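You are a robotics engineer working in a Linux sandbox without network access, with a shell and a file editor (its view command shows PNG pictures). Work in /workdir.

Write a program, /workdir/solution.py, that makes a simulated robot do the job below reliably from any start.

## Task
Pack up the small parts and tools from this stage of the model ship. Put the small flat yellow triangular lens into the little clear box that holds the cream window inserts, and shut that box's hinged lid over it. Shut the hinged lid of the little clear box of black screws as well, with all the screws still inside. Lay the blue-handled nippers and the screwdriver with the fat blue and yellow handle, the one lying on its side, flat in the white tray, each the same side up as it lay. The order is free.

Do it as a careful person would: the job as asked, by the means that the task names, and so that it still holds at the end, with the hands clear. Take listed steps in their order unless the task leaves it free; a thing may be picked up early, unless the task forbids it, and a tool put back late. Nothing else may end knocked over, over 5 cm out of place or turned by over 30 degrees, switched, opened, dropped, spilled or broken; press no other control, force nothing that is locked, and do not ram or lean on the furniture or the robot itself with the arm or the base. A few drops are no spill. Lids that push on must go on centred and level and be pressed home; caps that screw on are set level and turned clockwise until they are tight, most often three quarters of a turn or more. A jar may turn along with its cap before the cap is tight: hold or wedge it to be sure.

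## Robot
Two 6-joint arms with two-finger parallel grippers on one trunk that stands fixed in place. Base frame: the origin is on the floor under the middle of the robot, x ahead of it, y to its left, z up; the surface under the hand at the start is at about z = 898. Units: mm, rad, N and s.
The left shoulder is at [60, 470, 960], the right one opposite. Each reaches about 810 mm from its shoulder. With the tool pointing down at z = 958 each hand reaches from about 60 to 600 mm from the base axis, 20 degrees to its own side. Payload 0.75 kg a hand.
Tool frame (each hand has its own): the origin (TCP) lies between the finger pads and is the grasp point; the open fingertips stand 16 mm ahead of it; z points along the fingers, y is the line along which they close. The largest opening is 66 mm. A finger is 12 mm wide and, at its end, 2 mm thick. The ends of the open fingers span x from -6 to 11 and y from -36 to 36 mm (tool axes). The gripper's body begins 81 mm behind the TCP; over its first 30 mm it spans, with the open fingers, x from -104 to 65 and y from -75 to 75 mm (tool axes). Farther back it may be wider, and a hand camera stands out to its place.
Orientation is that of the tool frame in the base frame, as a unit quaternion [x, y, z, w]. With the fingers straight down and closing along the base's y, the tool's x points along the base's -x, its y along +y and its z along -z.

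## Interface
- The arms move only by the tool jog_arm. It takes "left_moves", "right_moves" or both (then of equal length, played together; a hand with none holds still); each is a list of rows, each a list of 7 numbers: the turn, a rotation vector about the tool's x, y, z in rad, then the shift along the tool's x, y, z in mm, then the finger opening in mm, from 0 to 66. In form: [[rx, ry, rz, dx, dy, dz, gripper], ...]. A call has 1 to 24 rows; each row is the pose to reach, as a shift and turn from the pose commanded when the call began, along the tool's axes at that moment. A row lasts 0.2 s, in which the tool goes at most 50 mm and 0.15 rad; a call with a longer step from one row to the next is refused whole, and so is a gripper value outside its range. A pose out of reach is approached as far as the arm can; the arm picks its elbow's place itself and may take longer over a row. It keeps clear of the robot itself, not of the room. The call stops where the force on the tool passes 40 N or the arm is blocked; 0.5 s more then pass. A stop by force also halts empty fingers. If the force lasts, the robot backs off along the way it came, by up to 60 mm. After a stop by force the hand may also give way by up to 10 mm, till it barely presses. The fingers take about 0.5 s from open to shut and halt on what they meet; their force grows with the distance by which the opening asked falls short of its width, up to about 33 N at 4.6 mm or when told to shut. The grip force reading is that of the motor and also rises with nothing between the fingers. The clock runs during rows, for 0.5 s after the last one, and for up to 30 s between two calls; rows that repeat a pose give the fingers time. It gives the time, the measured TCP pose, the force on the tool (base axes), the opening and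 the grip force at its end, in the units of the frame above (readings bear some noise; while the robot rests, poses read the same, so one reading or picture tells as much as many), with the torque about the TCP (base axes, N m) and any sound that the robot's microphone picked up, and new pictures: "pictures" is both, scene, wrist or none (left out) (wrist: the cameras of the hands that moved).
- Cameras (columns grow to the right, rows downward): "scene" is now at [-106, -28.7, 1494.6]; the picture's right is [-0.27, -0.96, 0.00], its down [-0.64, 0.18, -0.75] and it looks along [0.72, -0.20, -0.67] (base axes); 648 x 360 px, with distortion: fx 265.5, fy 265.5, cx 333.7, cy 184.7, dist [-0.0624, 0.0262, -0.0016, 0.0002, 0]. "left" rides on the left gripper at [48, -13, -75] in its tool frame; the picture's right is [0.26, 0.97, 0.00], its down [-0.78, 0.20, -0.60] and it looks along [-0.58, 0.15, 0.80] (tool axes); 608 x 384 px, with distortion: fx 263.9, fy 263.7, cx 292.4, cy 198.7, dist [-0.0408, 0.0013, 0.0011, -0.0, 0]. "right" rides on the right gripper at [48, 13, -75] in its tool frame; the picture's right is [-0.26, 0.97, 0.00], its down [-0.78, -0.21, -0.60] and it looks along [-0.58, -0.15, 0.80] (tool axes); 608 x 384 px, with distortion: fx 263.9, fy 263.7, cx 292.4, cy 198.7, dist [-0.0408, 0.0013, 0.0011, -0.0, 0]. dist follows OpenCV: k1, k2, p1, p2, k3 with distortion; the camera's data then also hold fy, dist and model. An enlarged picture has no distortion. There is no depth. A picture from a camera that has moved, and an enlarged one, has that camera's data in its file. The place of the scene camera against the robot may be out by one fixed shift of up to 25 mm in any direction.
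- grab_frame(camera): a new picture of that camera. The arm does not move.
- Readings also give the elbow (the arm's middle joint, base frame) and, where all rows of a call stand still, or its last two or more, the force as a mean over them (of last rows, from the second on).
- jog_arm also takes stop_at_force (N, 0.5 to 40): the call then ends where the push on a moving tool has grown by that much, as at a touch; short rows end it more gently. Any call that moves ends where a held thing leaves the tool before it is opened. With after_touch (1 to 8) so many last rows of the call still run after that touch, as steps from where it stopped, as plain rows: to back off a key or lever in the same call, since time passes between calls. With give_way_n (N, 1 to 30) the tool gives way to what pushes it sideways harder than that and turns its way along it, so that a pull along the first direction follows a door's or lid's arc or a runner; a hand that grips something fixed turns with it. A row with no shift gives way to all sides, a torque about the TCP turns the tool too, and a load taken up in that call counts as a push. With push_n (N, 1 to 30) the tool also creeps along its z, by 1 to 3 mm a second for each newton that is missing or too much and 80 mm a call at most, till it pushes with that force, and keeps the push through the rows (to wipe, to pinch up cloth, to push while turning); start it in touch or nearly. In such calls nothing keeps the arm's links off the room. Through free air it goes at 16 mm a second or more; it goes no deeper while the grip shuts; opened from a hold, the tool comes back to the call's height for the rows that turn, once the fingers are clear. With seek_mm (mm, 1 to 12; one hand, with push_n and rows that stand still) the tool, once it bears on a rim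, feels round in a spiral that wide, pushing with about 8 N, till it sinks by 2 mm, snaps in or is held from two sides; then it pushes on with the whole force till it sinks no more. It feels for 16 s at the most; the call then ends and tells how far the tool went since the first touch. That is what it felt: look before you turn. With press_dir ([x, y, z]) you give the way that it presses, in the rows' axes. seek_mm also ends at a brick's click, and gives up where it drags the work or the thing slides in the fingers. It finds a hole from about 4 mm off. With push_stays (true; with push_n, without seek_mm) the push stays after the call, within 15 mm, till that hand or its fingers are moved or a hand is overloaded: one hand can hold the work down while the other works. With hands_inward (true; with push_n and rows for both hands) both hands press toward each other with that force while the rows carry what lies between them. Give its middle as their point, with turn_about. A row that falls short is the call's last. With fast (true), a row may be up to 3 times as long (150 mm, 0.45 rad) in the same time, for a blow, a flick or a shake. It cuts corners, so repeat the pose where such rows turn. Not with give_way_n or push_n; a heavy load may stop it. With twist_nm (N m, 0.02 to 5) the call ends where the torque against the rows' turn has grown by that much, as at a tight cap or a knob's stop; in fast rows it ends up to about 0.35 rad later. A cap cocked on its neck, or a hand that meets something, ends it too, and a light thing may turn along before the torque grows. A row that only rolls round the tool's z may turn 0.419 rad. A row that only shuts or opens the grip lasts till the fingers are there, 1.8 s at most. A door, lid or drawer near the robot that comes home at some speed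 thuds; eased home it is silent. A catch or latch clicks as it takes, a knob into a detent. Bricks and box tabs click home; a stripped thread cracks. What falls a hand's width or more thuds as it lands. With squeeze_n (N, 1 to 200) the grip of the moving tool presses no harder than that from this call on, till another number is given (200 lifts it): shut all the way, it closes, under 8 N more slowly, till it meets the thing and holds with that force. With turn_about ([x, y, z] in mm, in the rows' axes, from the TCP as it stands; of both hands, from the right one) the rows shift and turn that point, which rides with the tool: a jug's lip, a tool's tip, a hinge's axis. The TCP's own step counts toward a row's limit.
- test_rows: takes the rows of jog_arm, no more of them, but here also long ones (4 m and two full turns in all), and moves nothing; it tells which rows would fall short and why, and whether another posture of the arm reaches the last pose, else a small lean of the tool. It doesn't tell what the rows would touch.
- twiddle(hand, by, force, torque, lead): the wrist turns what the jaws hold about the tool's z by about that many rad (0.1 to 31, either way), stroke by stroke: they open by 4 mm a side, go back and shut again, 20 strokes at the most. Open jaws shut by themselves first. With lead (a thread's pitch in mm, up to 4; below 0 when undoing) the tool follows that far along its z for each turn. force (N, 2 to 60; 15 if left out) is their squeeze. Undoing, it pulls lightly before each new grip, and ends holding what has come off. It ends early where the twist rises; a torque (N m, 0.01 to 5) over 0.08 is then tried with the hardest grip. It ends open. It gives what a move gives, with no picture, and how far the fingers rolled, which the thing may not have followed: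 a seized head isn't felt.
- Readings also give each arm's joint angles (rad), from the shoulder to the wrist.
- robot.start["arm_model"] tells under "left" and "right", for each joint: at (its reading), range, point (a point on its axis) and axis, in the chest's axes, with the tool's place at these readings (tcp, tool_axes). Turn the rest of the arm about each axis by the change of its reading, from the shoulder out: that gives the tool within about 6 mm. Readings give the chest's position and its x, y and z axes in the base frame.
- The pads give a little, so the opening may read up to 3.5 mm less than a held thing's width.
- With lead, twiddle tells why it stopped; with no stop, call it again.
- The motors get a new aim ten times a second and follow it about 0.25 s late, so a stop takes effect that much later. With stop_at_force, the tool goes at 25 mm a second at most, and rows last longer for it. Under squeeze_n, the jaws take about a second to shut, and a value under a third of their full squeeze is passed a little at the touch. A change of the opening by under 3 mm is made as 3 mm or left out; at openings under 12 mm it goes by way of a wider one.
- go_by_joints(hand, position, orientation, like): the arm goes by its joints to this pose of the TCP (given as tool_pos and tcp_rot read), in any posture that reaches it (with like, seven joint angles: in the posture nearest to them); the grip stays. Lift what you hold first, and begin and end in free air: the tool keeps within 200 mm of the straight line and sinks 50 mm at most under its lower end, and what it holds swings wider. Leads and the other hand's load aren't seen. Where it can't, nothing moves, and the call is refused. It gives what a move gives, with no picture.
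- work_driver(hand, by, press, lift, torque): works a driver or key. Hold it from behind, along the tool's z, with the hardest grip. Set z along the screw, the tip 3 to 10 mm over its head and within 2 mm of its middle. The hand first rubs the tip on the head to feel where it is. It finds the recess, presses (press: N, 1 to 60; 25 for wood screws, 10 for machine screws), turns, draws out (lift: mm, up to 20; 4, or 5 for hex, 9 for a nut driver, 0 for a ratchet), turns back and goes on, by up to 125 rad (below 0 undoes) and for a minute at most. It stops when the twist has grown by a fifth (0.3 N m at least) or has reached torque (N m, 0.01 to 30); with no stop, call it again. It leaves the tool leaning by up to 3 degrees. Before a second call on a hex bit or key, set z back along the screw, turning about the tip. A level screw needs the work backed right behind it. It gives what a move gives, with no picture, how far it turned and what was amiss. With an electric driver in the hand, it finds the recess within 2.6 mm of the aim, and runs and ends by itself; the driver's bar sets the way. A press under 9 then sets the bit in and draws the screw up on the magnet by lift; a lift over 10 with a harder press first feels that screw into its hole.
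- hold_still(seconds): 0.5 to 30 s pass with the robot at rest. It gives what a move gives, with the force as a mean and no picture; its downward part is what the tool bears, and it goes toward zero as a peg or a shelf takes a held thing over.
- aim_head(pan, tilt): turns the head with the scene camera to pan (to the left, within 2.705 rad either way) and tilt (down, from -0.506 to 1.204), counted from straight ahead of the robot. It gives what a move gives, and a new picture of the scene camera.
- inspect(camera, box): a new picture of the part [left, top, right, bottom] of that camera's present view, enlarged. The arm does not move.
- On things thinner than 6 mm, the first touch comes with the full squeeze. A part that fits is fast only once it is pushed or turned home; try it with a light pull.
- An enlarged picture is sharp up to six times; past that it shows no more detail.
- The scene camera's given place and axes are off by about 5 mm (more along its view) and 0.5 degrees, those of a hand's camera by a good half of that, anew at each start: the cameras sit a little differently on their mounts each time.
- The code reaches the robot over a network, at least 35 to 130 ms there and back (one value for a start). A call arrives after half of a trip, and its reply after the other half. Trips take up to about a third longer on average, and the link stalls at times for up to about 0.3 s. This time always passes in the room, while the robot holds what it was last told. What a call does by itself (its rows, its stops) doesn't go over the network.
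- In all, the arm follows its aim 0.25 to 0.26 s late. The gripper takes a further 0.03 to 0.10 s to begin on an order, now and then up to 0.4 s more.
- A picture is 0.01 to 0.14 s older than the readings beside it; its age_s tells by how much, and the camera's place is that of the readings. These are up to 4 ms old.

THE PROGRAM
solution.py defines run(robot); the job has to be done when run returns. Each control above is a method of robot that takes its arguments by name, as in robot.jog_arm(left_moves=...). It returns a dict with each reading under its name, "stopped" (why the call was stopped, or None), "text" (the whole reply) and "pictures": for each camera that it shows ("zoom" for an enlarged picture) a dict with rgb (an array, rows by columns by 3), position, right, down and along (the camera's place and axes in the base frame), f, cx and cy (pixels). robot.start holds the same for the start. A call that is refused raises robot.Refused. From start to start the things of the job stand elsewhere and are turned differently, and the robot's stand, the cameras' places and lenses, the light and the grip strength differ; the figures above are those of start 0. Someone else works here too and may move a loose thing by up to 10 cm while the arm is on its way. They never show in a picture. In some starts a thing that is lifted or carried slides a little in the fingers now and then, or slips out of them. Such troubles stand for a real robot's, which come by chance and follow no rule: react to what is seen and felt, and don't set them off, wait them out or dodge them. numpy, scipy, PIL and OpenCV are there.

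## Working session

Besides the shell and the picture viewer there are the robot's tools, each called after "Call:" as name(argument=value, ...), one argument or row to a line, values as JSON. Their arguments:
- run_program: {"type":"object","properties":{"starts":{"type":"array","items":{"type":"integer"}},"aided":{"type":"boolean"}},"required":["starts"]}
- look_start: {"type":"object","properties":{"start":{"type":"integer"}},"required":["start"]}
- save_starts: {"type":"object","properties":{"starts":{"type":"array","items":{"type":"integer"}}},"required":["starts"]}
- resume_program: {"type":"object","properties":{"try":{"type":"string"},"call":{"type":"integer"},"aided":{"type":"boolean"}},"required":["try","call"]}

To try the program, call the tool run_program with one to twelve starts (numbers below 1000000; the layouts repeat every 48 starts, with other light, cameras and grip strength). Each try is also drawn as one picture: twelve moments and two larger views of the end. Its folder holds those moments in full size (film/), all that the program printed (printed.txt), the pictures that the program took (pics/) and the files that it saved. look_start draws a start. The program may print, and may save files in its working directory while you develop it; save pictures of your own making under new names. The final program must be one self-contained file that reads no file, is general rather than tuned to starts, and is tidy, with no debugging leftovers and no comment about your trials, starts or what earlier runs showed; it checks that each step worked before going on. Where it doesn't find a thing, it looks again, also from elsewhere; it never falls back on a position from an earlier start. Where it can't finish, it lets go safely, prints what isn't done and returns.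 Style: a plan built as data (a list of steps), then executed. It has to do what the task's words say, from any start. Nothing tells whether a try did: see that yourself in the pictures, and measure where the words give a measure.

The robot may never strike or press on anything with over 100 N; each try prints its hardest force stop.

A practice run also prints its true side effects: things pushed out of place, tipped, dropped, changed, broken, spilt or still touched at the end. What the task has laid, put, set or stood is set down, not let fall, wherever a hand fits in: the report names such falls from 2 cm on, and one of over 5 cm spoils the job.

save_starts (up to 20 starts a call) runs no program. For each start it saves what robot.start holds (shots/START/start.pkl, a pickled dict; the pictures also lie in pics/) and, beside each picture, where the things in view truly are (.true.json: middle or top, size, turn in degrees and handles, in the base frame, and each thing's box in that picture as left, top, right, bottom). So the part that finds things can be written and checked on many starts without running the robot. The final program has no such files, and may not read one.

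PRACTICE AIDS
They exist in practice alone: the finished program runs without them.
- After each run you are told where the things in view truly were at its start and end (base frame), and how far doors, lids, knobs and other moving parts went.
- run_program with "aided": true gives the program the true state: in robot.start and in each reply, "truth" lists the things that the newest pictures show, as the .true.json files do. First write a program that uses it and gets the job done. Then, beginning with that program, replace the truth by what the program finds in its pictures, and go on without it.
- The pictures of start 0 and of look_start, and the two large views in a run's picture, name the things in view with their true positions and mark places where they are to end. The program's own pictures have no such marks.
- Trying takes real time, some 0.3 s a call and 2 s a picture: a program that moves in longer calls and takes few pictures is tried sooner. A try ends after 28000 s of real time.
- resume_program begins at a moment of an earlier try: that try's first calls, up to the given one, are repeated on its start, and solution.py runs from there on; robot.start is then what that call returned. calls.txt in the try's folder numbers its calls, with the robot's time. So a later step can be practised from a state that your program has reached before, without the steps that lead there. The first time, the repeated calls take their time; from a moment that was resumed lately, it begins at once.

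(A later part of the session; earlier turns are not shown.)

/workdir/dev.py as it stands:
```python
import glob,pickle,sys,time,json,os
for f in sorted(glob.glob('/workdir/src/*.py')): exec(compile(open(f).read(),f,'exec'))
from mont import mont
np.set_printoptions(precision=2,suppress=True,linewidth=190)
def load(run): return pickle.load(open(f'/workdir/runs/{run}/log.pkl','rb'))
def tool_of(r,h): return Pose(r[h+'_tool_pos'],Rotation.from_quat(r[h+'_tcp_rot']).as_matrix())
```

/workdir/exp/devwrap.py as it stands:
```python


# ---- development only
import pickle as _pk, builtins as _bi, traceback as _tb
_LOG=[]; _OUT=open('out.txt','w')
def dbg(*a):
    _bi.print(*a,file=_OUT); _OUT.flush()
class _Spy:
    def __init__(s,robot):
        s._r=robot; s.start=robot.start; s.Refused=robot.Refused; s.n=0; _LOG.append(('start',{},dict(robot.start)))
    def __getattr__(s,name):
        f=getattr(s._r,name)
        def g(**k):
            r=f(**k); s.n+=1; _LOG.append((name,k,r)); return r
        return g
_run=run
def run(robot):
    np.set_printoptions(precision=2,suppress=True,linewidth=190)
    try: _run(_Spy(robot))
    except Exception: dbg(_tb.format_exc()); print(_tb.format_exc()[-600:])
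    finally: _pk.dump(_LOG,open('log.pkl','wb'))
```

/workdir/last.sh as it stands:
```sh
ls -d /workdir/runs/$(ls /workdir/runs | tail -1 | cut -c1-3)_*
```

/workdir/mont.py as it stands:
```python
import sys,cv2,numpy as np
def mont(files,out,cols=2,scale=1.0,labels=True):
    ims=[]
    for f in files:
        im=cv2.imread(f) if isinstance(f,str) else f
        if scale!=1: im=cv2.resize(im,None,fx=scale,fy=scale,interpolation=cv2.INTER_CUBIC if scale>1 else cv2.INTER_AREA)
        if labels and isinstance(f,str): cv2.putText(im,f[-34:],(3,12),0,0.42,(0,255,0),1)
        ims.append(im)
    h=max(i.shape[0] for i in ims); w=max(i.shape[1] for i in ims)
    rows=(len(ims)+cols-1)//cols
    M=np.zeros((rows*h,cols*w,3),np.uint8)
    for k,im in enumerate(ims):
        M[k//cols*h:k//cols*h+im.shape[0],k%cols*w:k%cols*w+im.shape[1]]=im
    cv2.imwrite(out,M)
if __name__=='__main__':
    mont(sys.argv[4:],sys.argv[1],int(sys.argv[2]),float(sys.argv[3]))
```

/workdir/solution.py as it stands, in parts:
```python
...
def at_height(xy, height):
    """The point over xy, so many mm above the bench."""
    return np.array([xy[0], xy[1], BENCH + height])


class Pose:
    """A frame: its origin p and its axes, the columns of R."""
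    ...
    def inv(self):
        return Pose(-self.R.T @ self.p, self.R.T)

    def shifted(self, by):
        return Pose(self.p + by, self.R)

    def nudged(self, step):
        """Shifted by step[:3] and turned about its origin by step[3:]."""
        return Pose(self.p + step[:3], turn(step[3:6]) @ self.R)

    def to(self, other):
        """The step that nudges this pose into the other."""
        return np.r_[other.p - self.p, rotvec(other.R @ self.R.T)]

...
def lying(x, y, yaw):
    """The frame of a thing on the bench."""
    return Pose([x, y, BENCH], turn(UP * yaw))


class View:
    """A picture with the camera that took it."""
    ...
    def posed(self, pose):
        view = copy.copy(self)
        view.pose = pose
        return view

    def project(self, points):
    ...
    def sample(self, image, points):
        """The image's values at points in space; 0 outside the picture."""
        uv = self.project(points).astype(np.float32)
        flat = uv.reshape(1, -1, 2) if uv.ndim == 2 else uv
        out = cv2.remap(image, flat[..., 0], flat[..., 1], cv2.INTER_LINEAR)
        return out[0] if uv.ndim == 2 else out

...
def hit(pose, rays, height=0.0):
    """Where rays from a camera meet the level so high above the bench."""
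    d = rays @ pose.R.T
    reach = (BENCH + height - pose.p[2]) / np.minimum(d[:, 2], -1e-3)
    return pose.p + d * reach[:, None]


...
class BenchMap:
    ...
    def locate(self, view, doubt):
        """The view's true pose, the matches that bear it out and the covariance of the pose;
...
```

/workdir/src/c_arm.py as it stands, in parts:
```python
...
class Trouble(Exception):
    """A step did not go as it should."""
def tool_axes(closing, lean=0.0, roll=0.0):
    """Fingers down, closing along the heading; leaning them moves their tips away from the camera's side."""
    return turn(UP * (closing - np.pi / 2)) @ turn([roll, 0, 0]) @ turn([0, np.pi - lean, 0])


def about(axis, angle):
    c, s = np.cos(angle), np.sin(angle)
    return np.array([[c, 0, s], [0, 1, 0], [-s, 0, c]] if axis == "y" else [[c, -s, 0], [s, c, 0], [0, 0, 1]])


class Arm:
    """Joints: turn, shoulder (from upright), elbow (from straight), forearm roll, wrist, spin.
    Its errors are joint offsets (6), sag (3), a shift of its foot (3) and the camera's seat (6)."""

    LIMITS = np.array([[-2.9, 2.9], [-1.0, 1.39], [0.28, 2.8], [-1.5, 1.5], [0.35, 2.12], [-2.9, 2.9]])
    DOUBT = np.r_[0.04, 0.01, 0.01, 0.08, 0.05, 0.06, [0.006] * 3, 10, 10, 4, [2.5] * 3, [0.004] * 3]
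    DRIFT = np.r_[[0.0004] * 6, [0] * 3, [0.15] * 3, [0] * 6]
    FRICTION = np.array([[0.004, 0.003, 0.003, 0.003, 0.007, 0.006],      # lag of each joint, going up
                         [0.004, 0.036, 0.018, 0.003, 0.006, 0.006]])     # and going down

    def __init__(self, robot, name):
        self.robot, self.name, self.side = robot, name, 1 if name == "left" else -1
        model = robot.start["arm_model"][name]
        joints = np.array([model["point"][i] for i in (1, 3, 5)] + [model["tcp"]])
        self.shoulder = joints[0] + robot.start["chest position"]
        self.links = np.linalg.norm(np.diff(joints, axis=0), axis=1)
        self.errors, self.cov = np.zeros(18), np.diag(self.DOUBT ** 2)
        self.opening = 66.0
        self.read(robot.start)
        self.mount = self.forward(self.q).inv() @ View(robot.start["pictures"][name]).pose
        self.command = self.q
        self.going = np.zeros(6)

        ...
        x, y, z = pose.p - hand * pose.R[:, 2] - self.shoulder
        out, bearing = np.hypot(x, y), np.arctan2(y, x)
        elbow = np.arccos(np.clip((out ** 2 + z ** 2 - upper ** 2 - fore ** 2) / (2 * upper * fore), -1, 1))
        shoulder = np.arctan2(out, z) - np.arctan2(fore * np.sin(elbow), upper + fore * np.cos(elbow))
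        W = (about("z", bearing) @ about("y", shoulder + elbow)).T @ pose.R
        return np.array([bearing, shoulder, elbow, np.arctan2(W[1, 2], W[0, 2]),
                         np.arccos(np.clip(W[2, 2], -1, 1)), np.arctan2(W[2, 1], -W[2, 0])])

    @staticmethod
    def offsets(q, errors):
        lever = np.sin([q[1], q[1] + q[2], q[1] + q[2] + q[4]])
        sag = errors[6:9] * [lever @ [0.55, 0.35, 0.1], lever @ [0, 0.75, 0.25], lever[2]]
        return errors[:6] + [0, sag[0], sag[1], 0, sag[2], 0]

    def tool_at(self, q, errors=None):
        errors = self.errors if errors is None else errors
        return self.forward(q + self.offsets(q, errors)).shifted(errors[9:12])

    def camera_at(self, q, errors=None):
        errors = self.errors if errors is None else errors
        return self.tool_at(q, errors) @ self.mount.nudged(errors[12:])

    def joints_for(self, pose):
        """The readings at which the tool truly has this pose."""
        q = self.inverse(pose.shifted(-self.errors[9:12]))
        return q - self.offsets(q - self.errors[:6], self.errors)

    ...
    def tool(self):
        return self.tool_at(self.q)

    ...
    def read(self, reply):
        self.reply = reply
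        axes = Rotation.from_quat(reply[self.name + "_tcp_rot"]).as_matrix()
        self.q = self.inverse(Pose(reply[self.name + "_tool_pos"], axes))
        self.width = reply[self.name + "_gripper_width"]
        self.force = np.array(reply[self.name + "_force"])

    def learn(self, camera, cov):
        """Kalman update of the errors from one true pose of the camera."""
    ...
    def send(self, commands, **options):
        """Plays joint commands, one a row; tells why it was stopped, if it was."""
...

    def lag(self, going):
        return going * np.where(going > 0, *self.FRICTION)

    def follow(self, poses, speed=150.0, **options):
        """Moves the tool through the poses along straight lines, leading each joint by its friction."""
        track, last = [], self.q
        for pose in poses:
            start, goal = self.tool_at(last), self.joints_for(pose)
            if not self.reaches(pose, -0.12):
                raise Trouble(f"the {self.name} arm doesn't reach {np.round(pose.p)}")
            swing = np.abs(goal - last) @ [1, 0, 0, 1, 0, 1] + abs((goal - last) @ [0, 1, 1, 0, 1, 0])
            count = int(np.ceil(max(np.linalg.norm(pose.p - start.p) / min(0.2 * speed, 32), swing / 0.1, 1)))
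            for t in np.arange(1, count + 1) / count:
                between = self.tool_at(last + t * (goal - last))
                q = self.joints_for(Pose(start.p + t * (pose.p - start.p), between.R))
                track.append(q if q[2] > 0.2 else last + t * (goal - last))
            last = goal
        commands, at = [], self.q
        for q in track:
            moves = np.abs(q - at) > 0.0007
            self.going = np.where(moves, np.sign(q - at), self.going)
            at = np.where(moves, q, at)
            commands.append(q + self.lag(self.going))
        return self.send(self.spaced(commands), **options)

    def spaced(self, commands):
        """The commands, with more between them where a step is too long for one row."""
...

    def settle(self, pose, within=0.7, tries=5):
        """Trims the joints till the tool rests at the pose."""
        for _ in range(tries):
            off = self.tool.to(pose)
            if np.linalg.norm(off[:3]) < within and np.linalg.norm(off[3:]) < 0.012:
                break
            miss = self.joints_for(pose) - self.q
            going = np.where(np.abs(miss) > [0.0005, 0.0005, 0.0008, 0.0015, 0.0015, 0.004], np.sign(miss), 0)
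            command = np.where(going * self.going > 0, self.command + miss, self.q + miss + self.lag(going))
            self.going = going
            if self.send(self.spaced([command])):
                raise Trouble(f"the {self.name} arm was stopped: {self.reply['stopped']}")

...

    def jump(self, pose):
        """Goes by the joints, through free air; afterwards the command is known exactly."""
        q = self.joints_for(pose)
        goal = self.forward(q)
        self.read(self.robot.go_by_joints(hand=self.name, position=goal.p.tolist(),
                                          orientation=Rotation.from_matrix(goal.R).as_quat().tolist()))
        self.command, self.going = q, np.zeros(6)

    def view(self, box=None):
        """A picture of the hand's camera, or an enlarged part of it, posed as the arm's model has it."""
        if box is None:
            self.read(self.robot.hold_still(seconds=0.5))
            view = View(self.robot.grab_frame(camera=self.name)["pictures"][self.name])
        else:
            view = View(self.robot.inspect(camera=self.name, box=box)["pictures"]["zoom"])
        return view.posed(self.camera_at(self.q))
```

```bash
cd /workdir; python3 - <<'E'
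s=open('/workdir/src/c_arm.py').read()
a=s.index("    FRICTION = np.array("); b=s.index("    def __init__(self, robot, name)")
s=s[:a].rstrip()+"\n\n"+s[b:]
a=s.index("    def lag(self, going):"); b=s.index("    def follow(")
s=s[:a]+'''    @staticmethod
    def lag(q, going):
        """How far each joint stays behind its command, by weight and friction, going that way."""
        load = np.sin([q[1], q[1] + q[2], q[1] + q[2] + q[4]]) @ [0.55, 0.35, 0.1]
        weight = np.array([0, -0.004 - 0.028 * load, -0.007, 0, 0, 0])
        friction = np.array([0.003, 0.008 + 0.017 * load, 0.008, 0.003, 0.0045, 0.0035])
        return weight + going * friction

'''+s[b:]
s=s.replace("commands.append(q + self.lag(self.going))","commands.append(q + self.lag(q, self.going))")
a=s.index("    def settle("); b=s.index("    def jump(")
s=s[:a]+'''    def go(self, poses, speed=150.0, within=None):
        """Follows the poses through free air, then trims the joints till the tool is so near the last."""
        stopped = self.follow(poses, speed)
        for attempt in range(7):
            off = self.tool.to(poses[-1])
            if stopped or np.linalg.norm(off[:3]) > 20:
                raise Trouble(f"the {self.name} hand was held up: {stopped or 'it stayed short'}")
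            if within is None or np.linalg.norm(off * [1, 1, 0.7, 40, 40, 40]) < within * (1 + attempt / 8):
                return
            miss = self.joints_for(poses[-1]) - self.q
            going = np.sign(miss) * (np.abs(miss) > [0.0007, 0.001, 0.0013, 0.002, 0.002, 0.006])
            command = np.where(going * self.going > 0, self.command + miss,
                               self.q + miss * np.abs(going) + 0.95 * self.lag(self.q, going))
            self.going = going
            stopped = self.send(self.spaced([command]))

    def rest(self, **options):
        """Lets the joints stand where they are, with no pull on them."""
        self.going = np.zeros(6)
        self.send(self.spaced([self.q + self.lag(self.q, self.going)]), **options)

    def grip(self, opening, **options):
        self.opening = opening
        self.send([self.command] * 3, **options)

'''+s[b:]
s=s.replace('''            self.read(self.robot.hold_still(seconds=0.5))
            view = View(self.robot.grab_frame(camera=self.name)["pictures"][self.name])
''','''            self.rest()
            self.send([self.command], pictures="wrist")
            view = View(self.reply["pictures"][self.name])
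''')
open('/workdir/src/c_arm.py','w').write(s)
E
cat > src/d_cal.py <<'E'


# ---------------------------------------------------------------- calibration

def parked(arm):
    return Pose([210, 430 * arm.side, 1110], tool_axes(np.pi / 2))


def scene_tiles(robot):
    """Enlarged pictures of the scene camera that cover the near part of the bench."""
    whole = View(robot.aim_head(pan=0.0, tilt=0.85)["pictures"]["scene"])
    size = whole.size * whole.f[0] / 1250
    tiles = []
    for x, ys in ((555, (270, 0, -270)), (400, (330, 110, -110, -330)), (260, (230, 0, -230))):
        for y in ys:
            middle = whole.project(at_height((x, y), 0))
            box = np.clip(np.r_[middle - size / 2, middle + size / 2], 0, np.tile(whole.size, 2))
            tiles.append(View(robot.inspect(camera="scene", box=[int(b) for b in box])["pictures"]["zoom"]))
    return whole, tiles


def sight_bench(arm, bench):
    """Takes the hand over the bench in several postures and locates its camera in each."""
    s, sightings = arm.side, []
    for x, y, z, closing, lean, roll in ((370, 240, 1060, 0, 0, 0), (340, 310, 1025, 1.1, 0, 0),
                                         (400, 190, 1025, -1.3, 0, 0.15), (390, 60, 1030, -0.7, 0.45, 0),
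                                         (330, 20, 1020, 0.3, 0, -0.2), (440, 110, 1020, -0.2, 0.1, 0),
                                         (300, 150, 1020, -2.2, 0.1, 0), (380, 270, 1020, 0, 0.3, 0.2)):
        arm.go([Pose([x, y * s, z], tool_axes(np.pi / 2 + s * closing, lean, roll * s))], speed=200)
        view = arm.view()
        found = bench.locate(view, (10, 0.04) if sightings else (20, 0.1))
        if found:
            arm.learn(found[0], found[3] + np.diag([1.0] * 3 + [0.002] * 3) ** 2 / 9)
            sightings.append((arm.q, found[1], found[2]))
    if len(sightings) < 3:
        raise Trouble(f"the {arm.name} hand's camera doesn't recognise the bench")
    return sightings


def calibrate(arms, sightings, scene):
    """Fits the errors of both arms and of the scene camera to all sightings; gives that camera's true pose."""
    data = []
    for number, arm in enumerate(arms):
        for q, rays, points in sightings[number]:
            pick = np.linspace(0, len(rays) - 1, 40).astype(int)
            data.append((number, q, rays[pick], (points[pick] - scene.p) @ scene.R))
    doubt = np.r_[Arm.DOUBT, Arm.DOUBT, [15.0] * 3, [0.007] * 3]

    def misfit(x):
        errors = x * doubt
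        eye = scene.nudged(errors[36:])
        gaps = [hit(arms[n].camera_at(q, errors[18 * n:18 * n + 18]), rays) - hit(eye, seen)
                for n, q, rays, seen in data]
        return np.r_[np.concatenate(gaps)[:, :2].ravel() / 0.8, x / 3]
    fit = least_squares(misfit, np.r_[arms[0].errors, arms[1].errors, np.zeros(6)] / doubt,
                        loss="soft_l1", max_nfev=15)
    for number, arm in enumerate(arms):
        own = np.s_[18 * number:18 * number + 18]
        arm.errors = fit.x[own] * Arm.DOUBT
        arm.cov = 4 * np.linalg.inv(fit.jac[:, own].T @ fit.jac[:, own]) * np.outer(Arm.DOUBT, Arm.DOUBT)
    return scene.nudged(fit.x[36:] * doubt[36:])
E
cat > exp/setup.py <<'E'
def setup(robot):
    arms=[Arm(robot,n) for n in('left','right')]
    for a in arms: a.jump(parked(a))
    whole,tiles=scene_tiles(robot); bench=BenchMap(tiles); S=[]
    for a in arms:
        a.jump(Pose([330,300*a.side,1080],tool_axes(np.pi/2)))
        S.append(sight_bench(a,bench)); a.go([parked(a)],speed=200)
    eye=calibrate(arms,S,tiles[0].pose)
    fix=eye@tiles[0].pose.inv()
    tiles=[t.posed(fix@t.pose) for t in tiles]; bench=BenchMap(tiles)
    dbg('scene',whole.pose.to(eye)[:3],np.degrees(whole.pose.to(eye)[3:]),[len(s) for s in S])
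    for a in arms: dbg(a.name,np.degrees(a.errors[:9]),a.errors[9:15],np.degrees(a.errors[15:]))
    _LOG.append(('cal',dict(errors=[a.errors for a in arms],fix=(fix.p,fix.R)),{}))
    return arms,bench,tiles,fix
def look(a,bench,tag=''):
    v=a.view(); f=bench.locate(v,(3,0.01))
    if f:
        d=v.pose.to(f[0]); t0=a.tool; a.learn(f[0],f[3]); dbg(tag,'innov',d[:3],np.degrees(d[3:]),'tool',t0.to(a.tool)[:3],len(f[1]))
    else: dbg(tag,'nofix')
    v=v.posed(a.camera_at(a.q)); keep(a,v,tag); return v
def keep(a,v,tag):
    T=a.tool
    _LOG.append(('view',dict(tag=tag,h=a.name,rgb=v.rgb,f=v.f,c=v.centre,dist=v.dist,p=v.pose.p,R=v.pose.R,tp=T.p,tR=T.R,w=a.width,errors=a.errors),{}))
def truth(robot,name):
    for n,k,r in _LOG[::-1]:
        for t in r.get('truth',[]):
            if t['name']==name and 'centre' in t: return t
E
cat > exp/e6.py <<'E'
def run(robot):
    (l,r),bench,tiles,fix=setup(robot)
    c=np.array(truth(robot,'parts tray')['centre'])
    for a in(r,):
        a.go([Pose([c[0]-20,c[1],1000],tool_axes(np.pi/2))])
        a.go([Pose([c[0]-20,c[1],950],tool_axes(np.pi/2))],within=1)
        for w in(66,44,22,0):
            a.grip(w); look(a,bench,'w%d'%w)
            keep(a,a.view([190,80,420,225]),'z%d'%w)
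        a.grip(30)
        a.go([Pose([c[0]-20,c[1],1020],tool_axes(np.pi/2))])
        # side views from the scene camera
        eye=tiles[0].pose.p
        for spin in(0,np.pi/2):
            P=c+(eye-c)*0.22+[0,50,0]
            z=np.array([0.25,0.9,-0.35]); z/=np.linalg.norm(z)
            y=(P-eye)-z*((P-eye)@z); y/=-np.linalg.norm(y)
            R=np.c_[np.cross(y,z),y,z]@about('z',spin)
            if np.abs(a.joints_for(Pose(P,R))[5])>2.5: R=R@about('z',np.pi)
            dbg(a.joints_for(Pose(P,R)))
            a.jump(Pose(P,R)); a.rest()
            whole=View(robot.grab_frame(camera='scene')['pictures']['scene']); whole=whole.posed(fix@whole.pose)
            u,v=whole.project(P-z*45)
            zv=View(robot.inspect(camera='scene',box=[int(u-62),int(v-42),int(u+62),int(v+42)])['pictures']['zoom'])
            keep(a,zv.posed(fix@zv.pose),'side')
        a.jump(parked(a))
    a=l; c=np.array(truth(robot,'yellow lens')['centre'])
    a.go([Pose([c[0],c[1],1000],tool_axes(np.pi/2))],within=1); look(a,bench,'l1')
    for z in(950,925):
        P=Pose([c[0]-30,c[1]+100,z],tool_axes(np.pi/2)); n=robot.n
        a.go([P],within=1); dbg(robot.n-n,a.tool.to(P)); look(a,bench,'l%d'%z);dbg(a.tool.to(P))
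    a.grip(20)
    for z in range(921,903,-2):
        P=Pose([c[0]-30,c[1]+100,z],tool_axes(np.pi/2)); a.follow([P]); dbg(z,a.tool.p,a.force)
    v=a.view(); f=bench.locate(v,(3,0.01)); dbg(v.pose.to(f[0])); keep(a,v,'touch')
    a.go([P.shifted([0,0,60])])
E
cat src/*.py exp/setup.py exp/e6.py exp/devwrap.py > solution.py
```

```text
(no output)
```

Call:
run_program(
  starts=[0],
  aided=true,
)

```text
start 0: the program ran to its end; ended at 195 s after 129 calls; force stops 0; side effects: none; picture: runs/009_start0/film.png
truly, at the start (base frame, mm): yellow lens middle [396.0, 116.0, 898.0], turned 36.0 degrees; window box middle [477.0, 83.0, 905.0], turned 158.0 degrees; window box lid middle [463.0, 47.0, 939.0], turned to 105.0 degrees (shut 0.0, open 150.0); screw box lid middle [477.0, -110.0, 938.0], turned to 105.0 degrees (shut 0.0, open 178.0); sprue nippers middle [560.0, -130.0, 902.0], turned -90.0 degrees; parts tray top [480.0, -260.0, 900.0], turned 0.0 degrees; cross-head screwdriver middle [371.0, -170.0, 910.0], turned -17.0 degrees; screw box middle [440.0, -110.0, 905.0], turned -90.0 degrees; window insert middle [458.0, 75.0, 903.0], turned -28.0 degrees; window insert middle [470.0, 70.0, 903.0], turned -63.0 degrees; window insert middle [477.0, 85.0, 903.0], turned -113.0 degrees; window insert middle [481.0, 97.0, 903.0], turned -27.0 degrees; window insert middle [485.0, 64.0, 903.0], turned -69.0 degrees; nipper handle middle [515.0, -139.0, 901.0], turned to -0.0 degrees (shut 0.0, open 16.0); parts tray middle [480.0, -260.0, 907.0], turned 0.0 degrees; strip of black tape middle [599.0, -261.0, 900.0], turned -90.0 degrees
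truly, at the end (base frame, mm): yellow lens middle [396.0, 116.0, 898.0], turned 36.0 degrees; window box middle [477.0, 83.0, 905.0], turned 158.0 degrees; window box lid middle [463.0, 47.0, 939.0], turned to 105.0 degrees (shut 0.0, open 150.0); screw box lid middle [477.0, -110.0, 938.0], turned to 105.0 degrees (shut 0.0, open 178.0); sprue nippers middle [560.0, -130.0, 902.0], turned -90.0 degrees; parts tray top [480.0, -260.0, 900.0], turned 0.0 degrees; cross-head screwdriver middle [371.0, -170.0, 910.0], turned -17.0 degrees; cable clip middle [607.0, 305.0, 906.0], turned -62.0 degrees; phone middle [645.0, 193.0, 906.0], turned -96.0 degrees; small screw middle [424.0, -94.0, 903.0], turned 9.0 degrees; small screw middle [432.0, -94.0, 903.0], turned -44.0 degrees; mixing cup middle [631.0, 391.0, 920.0], turned -50.0 degrees; small screw middle [440.0, -93.0, 903.0], turned 86.0 degrees; small screw middle [448.0, -94.0, 903.0], turned -140.0 degrees; small screw middle [424.0, -102.0, 903.0], turned -65.0 degrees; small screw middle [456.0, -94.0, 903.0], turned 123.0 degrees
truly, parts that move: window box lid turns from 0 (shut) to 150 (open) degrees: 105 at the start, 105 to 105 on the way, 105 at the end; screw box lid turns from 0 (shut) to 178 (open) degrees: 105 at the start, 105 to 105 on the way, 105 at the end; nipper handle turns from 0 (shut) to 16 (open) degrees: -0 at the start, -0 to -0 on the way, -0 at the end; work light key slides from 0 (shut) to 1 (open) mm: -0 at the start, -0 to -0 on the way, -0 at the end; lamp remote key slides from 0 (shut) to 1 (open) mm: -0 at the start, -0 to -0 on the way, -0 at the end; tweezers leg turns from 0 (shut) to 5 (open) degrees: -0 at the start, -0 to -0 on the way, -0 at the end
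```

```bash
cd /workdir; cat $(sh last.sh)/out.txt | cut -c1-170
```

```text
scene [  1.39 -13.72  -8.09] [-0.28  0.13 -0.21] [8, 8]
left [-0.26  0.06 -0.17  0.83 -2.25  3.98 -0.01  0.34 -0.02] [-7.61  1.56 -0.74 -2.54  1.85  2.5 ] [0.08 0.03 0.01]
right [ 0.51 -0.15  0.47 -1.62  2.18  2.64  0.25 -0.69  0.26] [ 6.89  4.32 -1.02 -4.26 -1.28  6.89] [ 0.18 -0.01  0.01]
w66 innov [0.38 0.52 0.25] [-0.25  0.17 -0.13] tool [-0.06 -0.32  0.23] 80
w44 innov [ 0.35  0.45 -0.01] [-0.1   0.12 -0.08] tool [-0.01 -0.01 -0.05] 86
w22 innov [-0.4   0.08 -0.05] [-0.06 -0.14  0.06] tool [-0.03 -0.01  0.05] 80
w0 innov [ 0.37 -0.08  0.02] [-0.    0.1   0.03] tool [ 0.09 -0.04 -0.08] 74
[ 0.5   0.05  2.09  1.7   0.7  -1.37]
[0.5  0.05 2.09 1.7  0.7  0.2 ]
l1 innov [-0.12 -0.06  0.16] [ 0.01 -0.09 -0.09] tool [ 0.07 -0.09  0.  ] 229
4 [ 0.53  0.98  0.89 -0.   -0.    0.01]
l950 innov [ 0.08  0.27 -0.2 ] [ 0.01 -0.01 -0.03] tool [ 0.06  0.14 -0.11] 251
[ 0.57  0.94  0.7  -0.   -0.    0.  ]
2 [ 0.59 -0.12  1.25 -0.   -0.    0.  ]
l925 innov [-0.12 -0.18  0.1 ] [ 0.01 -0.04  0.09] tool [-0.05  0.01  0.2 ] 224
[ 0.53 -0.13  1.15 -0.   -0.   -0.  ]
921 [365.66 216.11 920.51] [-0.1  1.   4.8]
919 [365.96 215.61 919.38] [-11.1   9.3  -1.7]
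917 [366.25 216.48 916.92] [ 0.7 -0.3  6.6]
915 [365.46 216.   915.01] [ 0.9 -1.2  5.8]
913 [366.85 215.28 914.02] [-11.6   7.9   0.4]
911 [366.95 214.78 912.63] [ 5.7 -6.4 14.3]
909 [367.05 214.79 912.64] [ 5.3 -4.1 16. ]
907 [367.04 214.77 912.67] [ 6.2 -5.3 20. ]
905 [367.04 214.68 912.67] [ 2.7 -4.8 22.4]
[-0.2  -0.24  0.04  0.    0.    0.  ]
```

```bash
cd /workdir; cat >> dev.py <<'E'
def as_view(k):
    v=View(dict(rgb=k['rgb'],position=k['p'],right=k['R'][:,0],down=k['R'][:,1],along=k['R'][:,2],f=k['f'][0],fy=k['f'][1],cx=k['c'][0],cy=k['c'][1],dist=k['dist']))
    v.tool=Pose(k['tp'],k['tR']); v.w=k['w']; v.tag=k['tag']; v.h=k['h']; v.errors=k.get('errors'); return v
def views(run): return [as_view(k) for n,k,r in load(run) if n=='view']
def bgr(v,gamma=1.0): return np.ascontiguousarray((255*(v.rgb[...,::-1]/255.)**gamma).astype(np.uint8))
def draw(im,v,pts,col=(0,255,0),closed=True,sc=1):
    uv=(v.project(pts)+.5)*sc-.5
    cv2.polylines(im,[np.round(uv*16).astype(np.int32)],closed,col,1,cv2.LINE_AA,4)
def dots(im,v,pts,col=(0,0,255),sc=1,r=1.5):
    for u in (v.project(pts).reshape(-1,2)+.5)*sc-.5: cv2.circle(im,tuple(np.round(u*16).astype(int)),int(r*16),col,-1,cv2.LINE_AA,4)
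E
cat > t8.py <<'E'
from dev import *
V=views('009_start0'); ims=[]
for v in V:
    if v.tag in('w66','z66','w22','z22','side'):
        im=bgr(v,0.55)
        if v.tag=='side':
            for z in range(16,-101,-20): dots(im,v,v.tool([[0,0,z]]))
            dots(im,v,v.tool([[20,0,-24],[40,0,-24],[0,20,-24],[0,40,-24]]),(0,255,0))
        for s in(1,-1): dots(im,v,v.tool([[x,s*v.w/2,16] for x in(-6,0,6)]),(255,0,0))
        ims.append(im); print(v.tag,v.w)
mont(ims,'v/a.png',2,1.3)
E
python3 t8.py
```

```text
w66 66.0
z66 66.0
w22 22.0
z22 22.0
side 30.1
side 30.1
```

View /workdir/v/a.png

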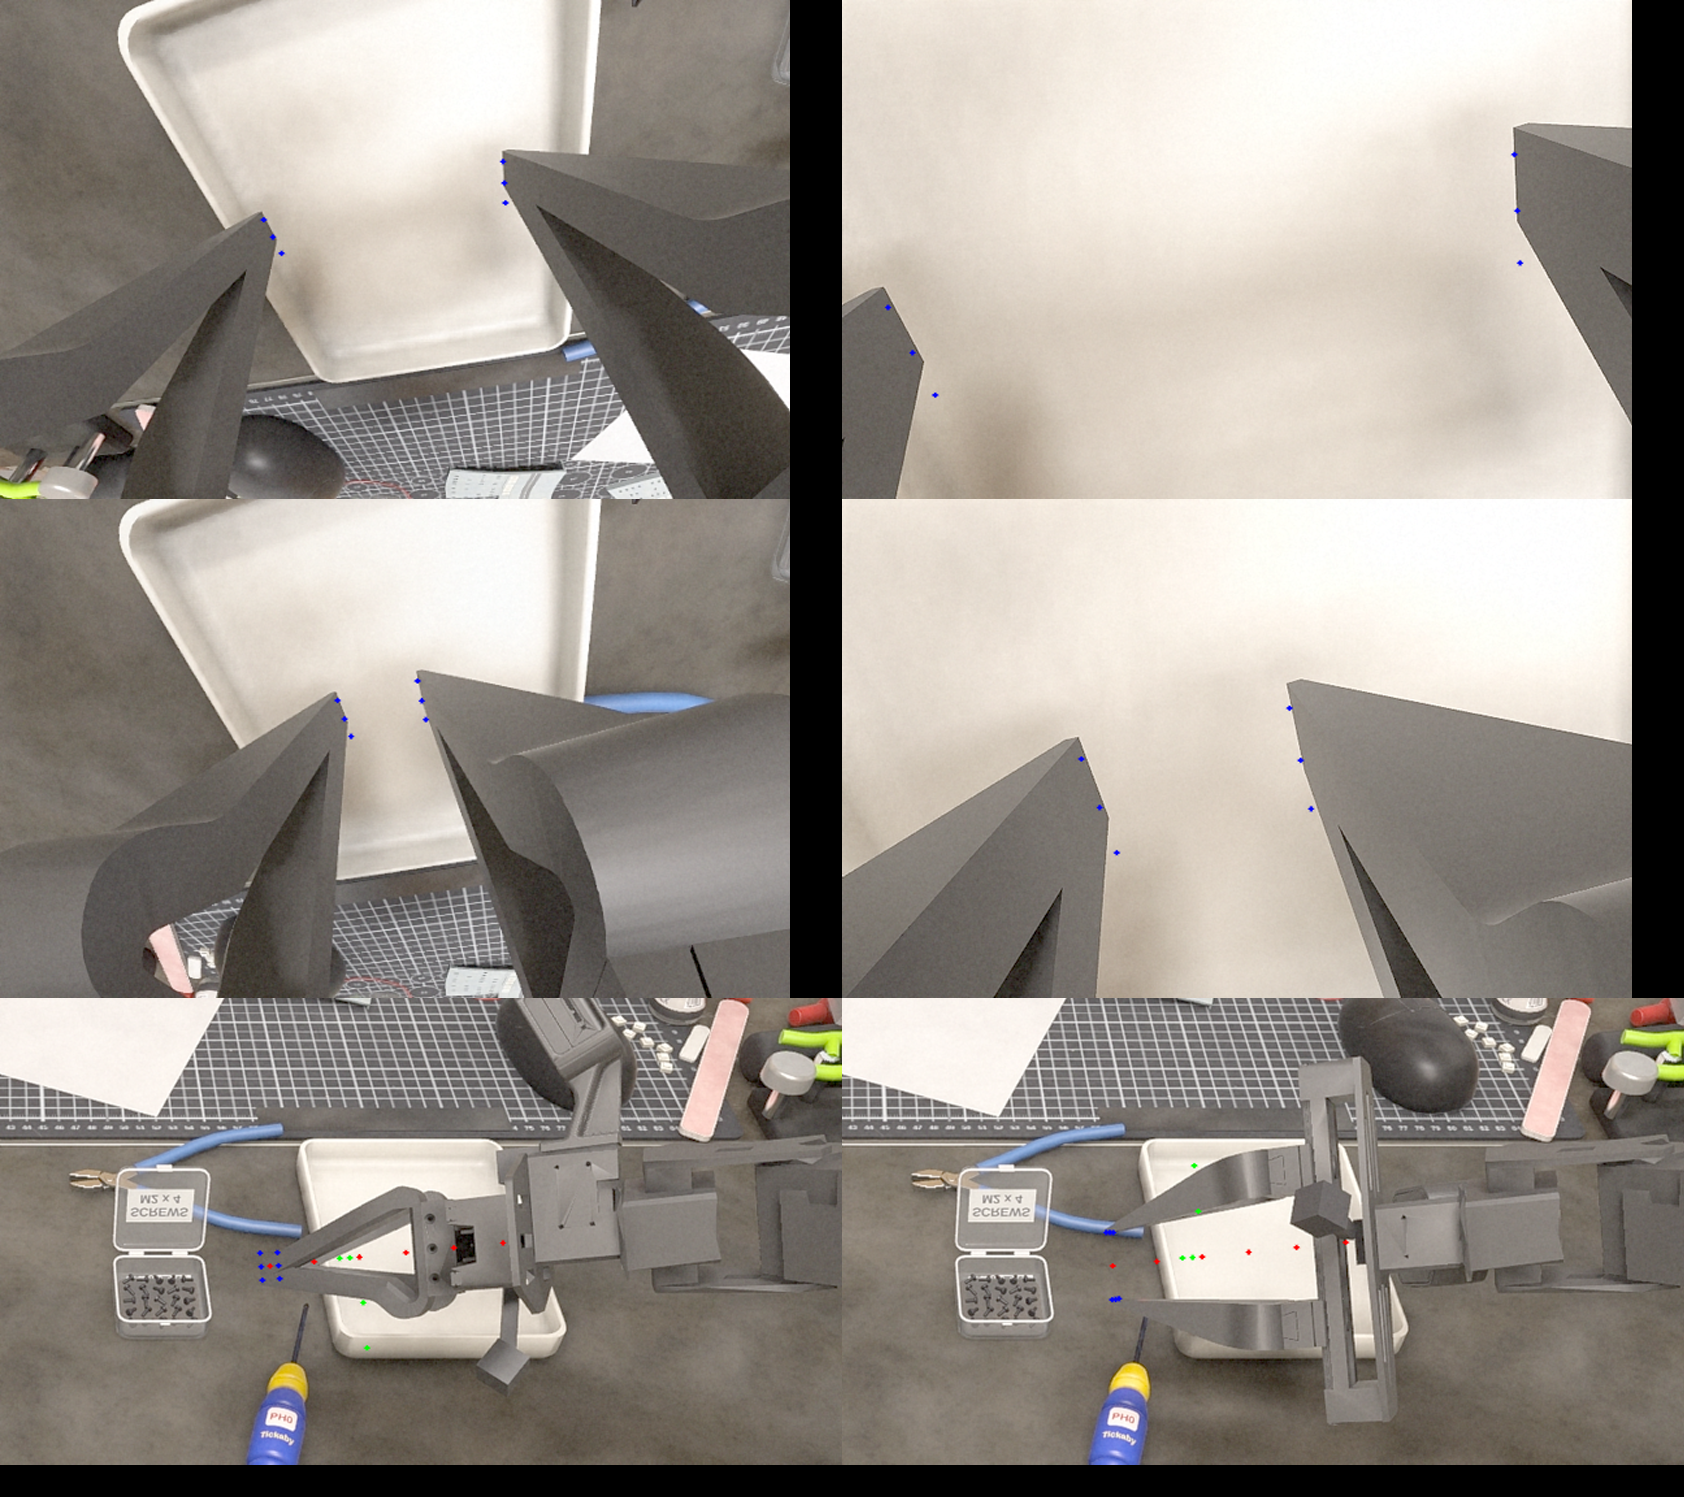

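```bash
cd /workdir
cat >> dev.py <<'E'
def tiles_of(run):
    L=load(run); c=[k for n,k,r in L if n=='cal'][0]; fix=Pose(*c['fix'])
    T=[View(r['pictures']['zoom']) for n,k,r in L if n=='inspect' and k['camera']=='scene'][:10]
    return [t.posed(fix@t.pose) for t in T]
def ortho(v,P,half,z,step=0.2,gamma=0.8,tick=10):
    xs=np.arange(-half[0],half[0],step); ys=np.arange(half[1],-half[1],-step)
    X,Y=np.meshgrid(xs,ys); im=v.sample(bgr(v,gamma),P(np.stack([X,Y,np.full_like(X,z)],-1)))
    for x in range(-int(half[0]//tick)*tick,int(half[0]),tick):
        for y in range(-int(half[1]//tick)*tick,int(half[1]),tick):
            cv2.drawMarker(im,(int(round((x+half[0])/step)),int(round((half[1]-y)/step))),(0,0,255) if x==0 or y==0 else (0,255,0),cv2.MARKER_CROSS,5)
    return im
def best_tile(T,p): return min(T,key=lambda t:np.abs((t.project(p)-t.size/2)/t.size).max())
E
cat > t9.py <<'E'
from dev import *
T=tiles_of('009_start0'); V={v.tag:v for v in views('009_start0')}
ims=[]
for x,y,yaw,half,z,st in((560,-130,-90,(75,40),4,.2),(371,-170,-17,(75,40),12,.2),(477,83,158,(40,40),15,.2),(440,-110,-90,(40,40),16,.2),(396,116,36,(20,20),2,.1)):
    P=lying(x,y,np.radians(yaw)); ims.append(ortho(best_tile(T,P.p),P,half,z,st))
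ims.append(ortho(V['l1'],lying(396,116,np.radians(36)),(20,20),2,.1))
ims.append(ortho(V['l1'],lying(477,83,np.radians(158)),(40,40),15,.2))
a=np.hstack(ims[:2]); b=np.hstack(ims[2:]); 
M=np.zeros((800,max(a.shape[1],b.shape[1]),3),np.uint8); M[:400,:a.shape[1]]=a; M[400:,:b.shape[1]]=b; cv2.imwrite('v/a.png',M)
E
python3 t9.py
```

```text
(no output)
```

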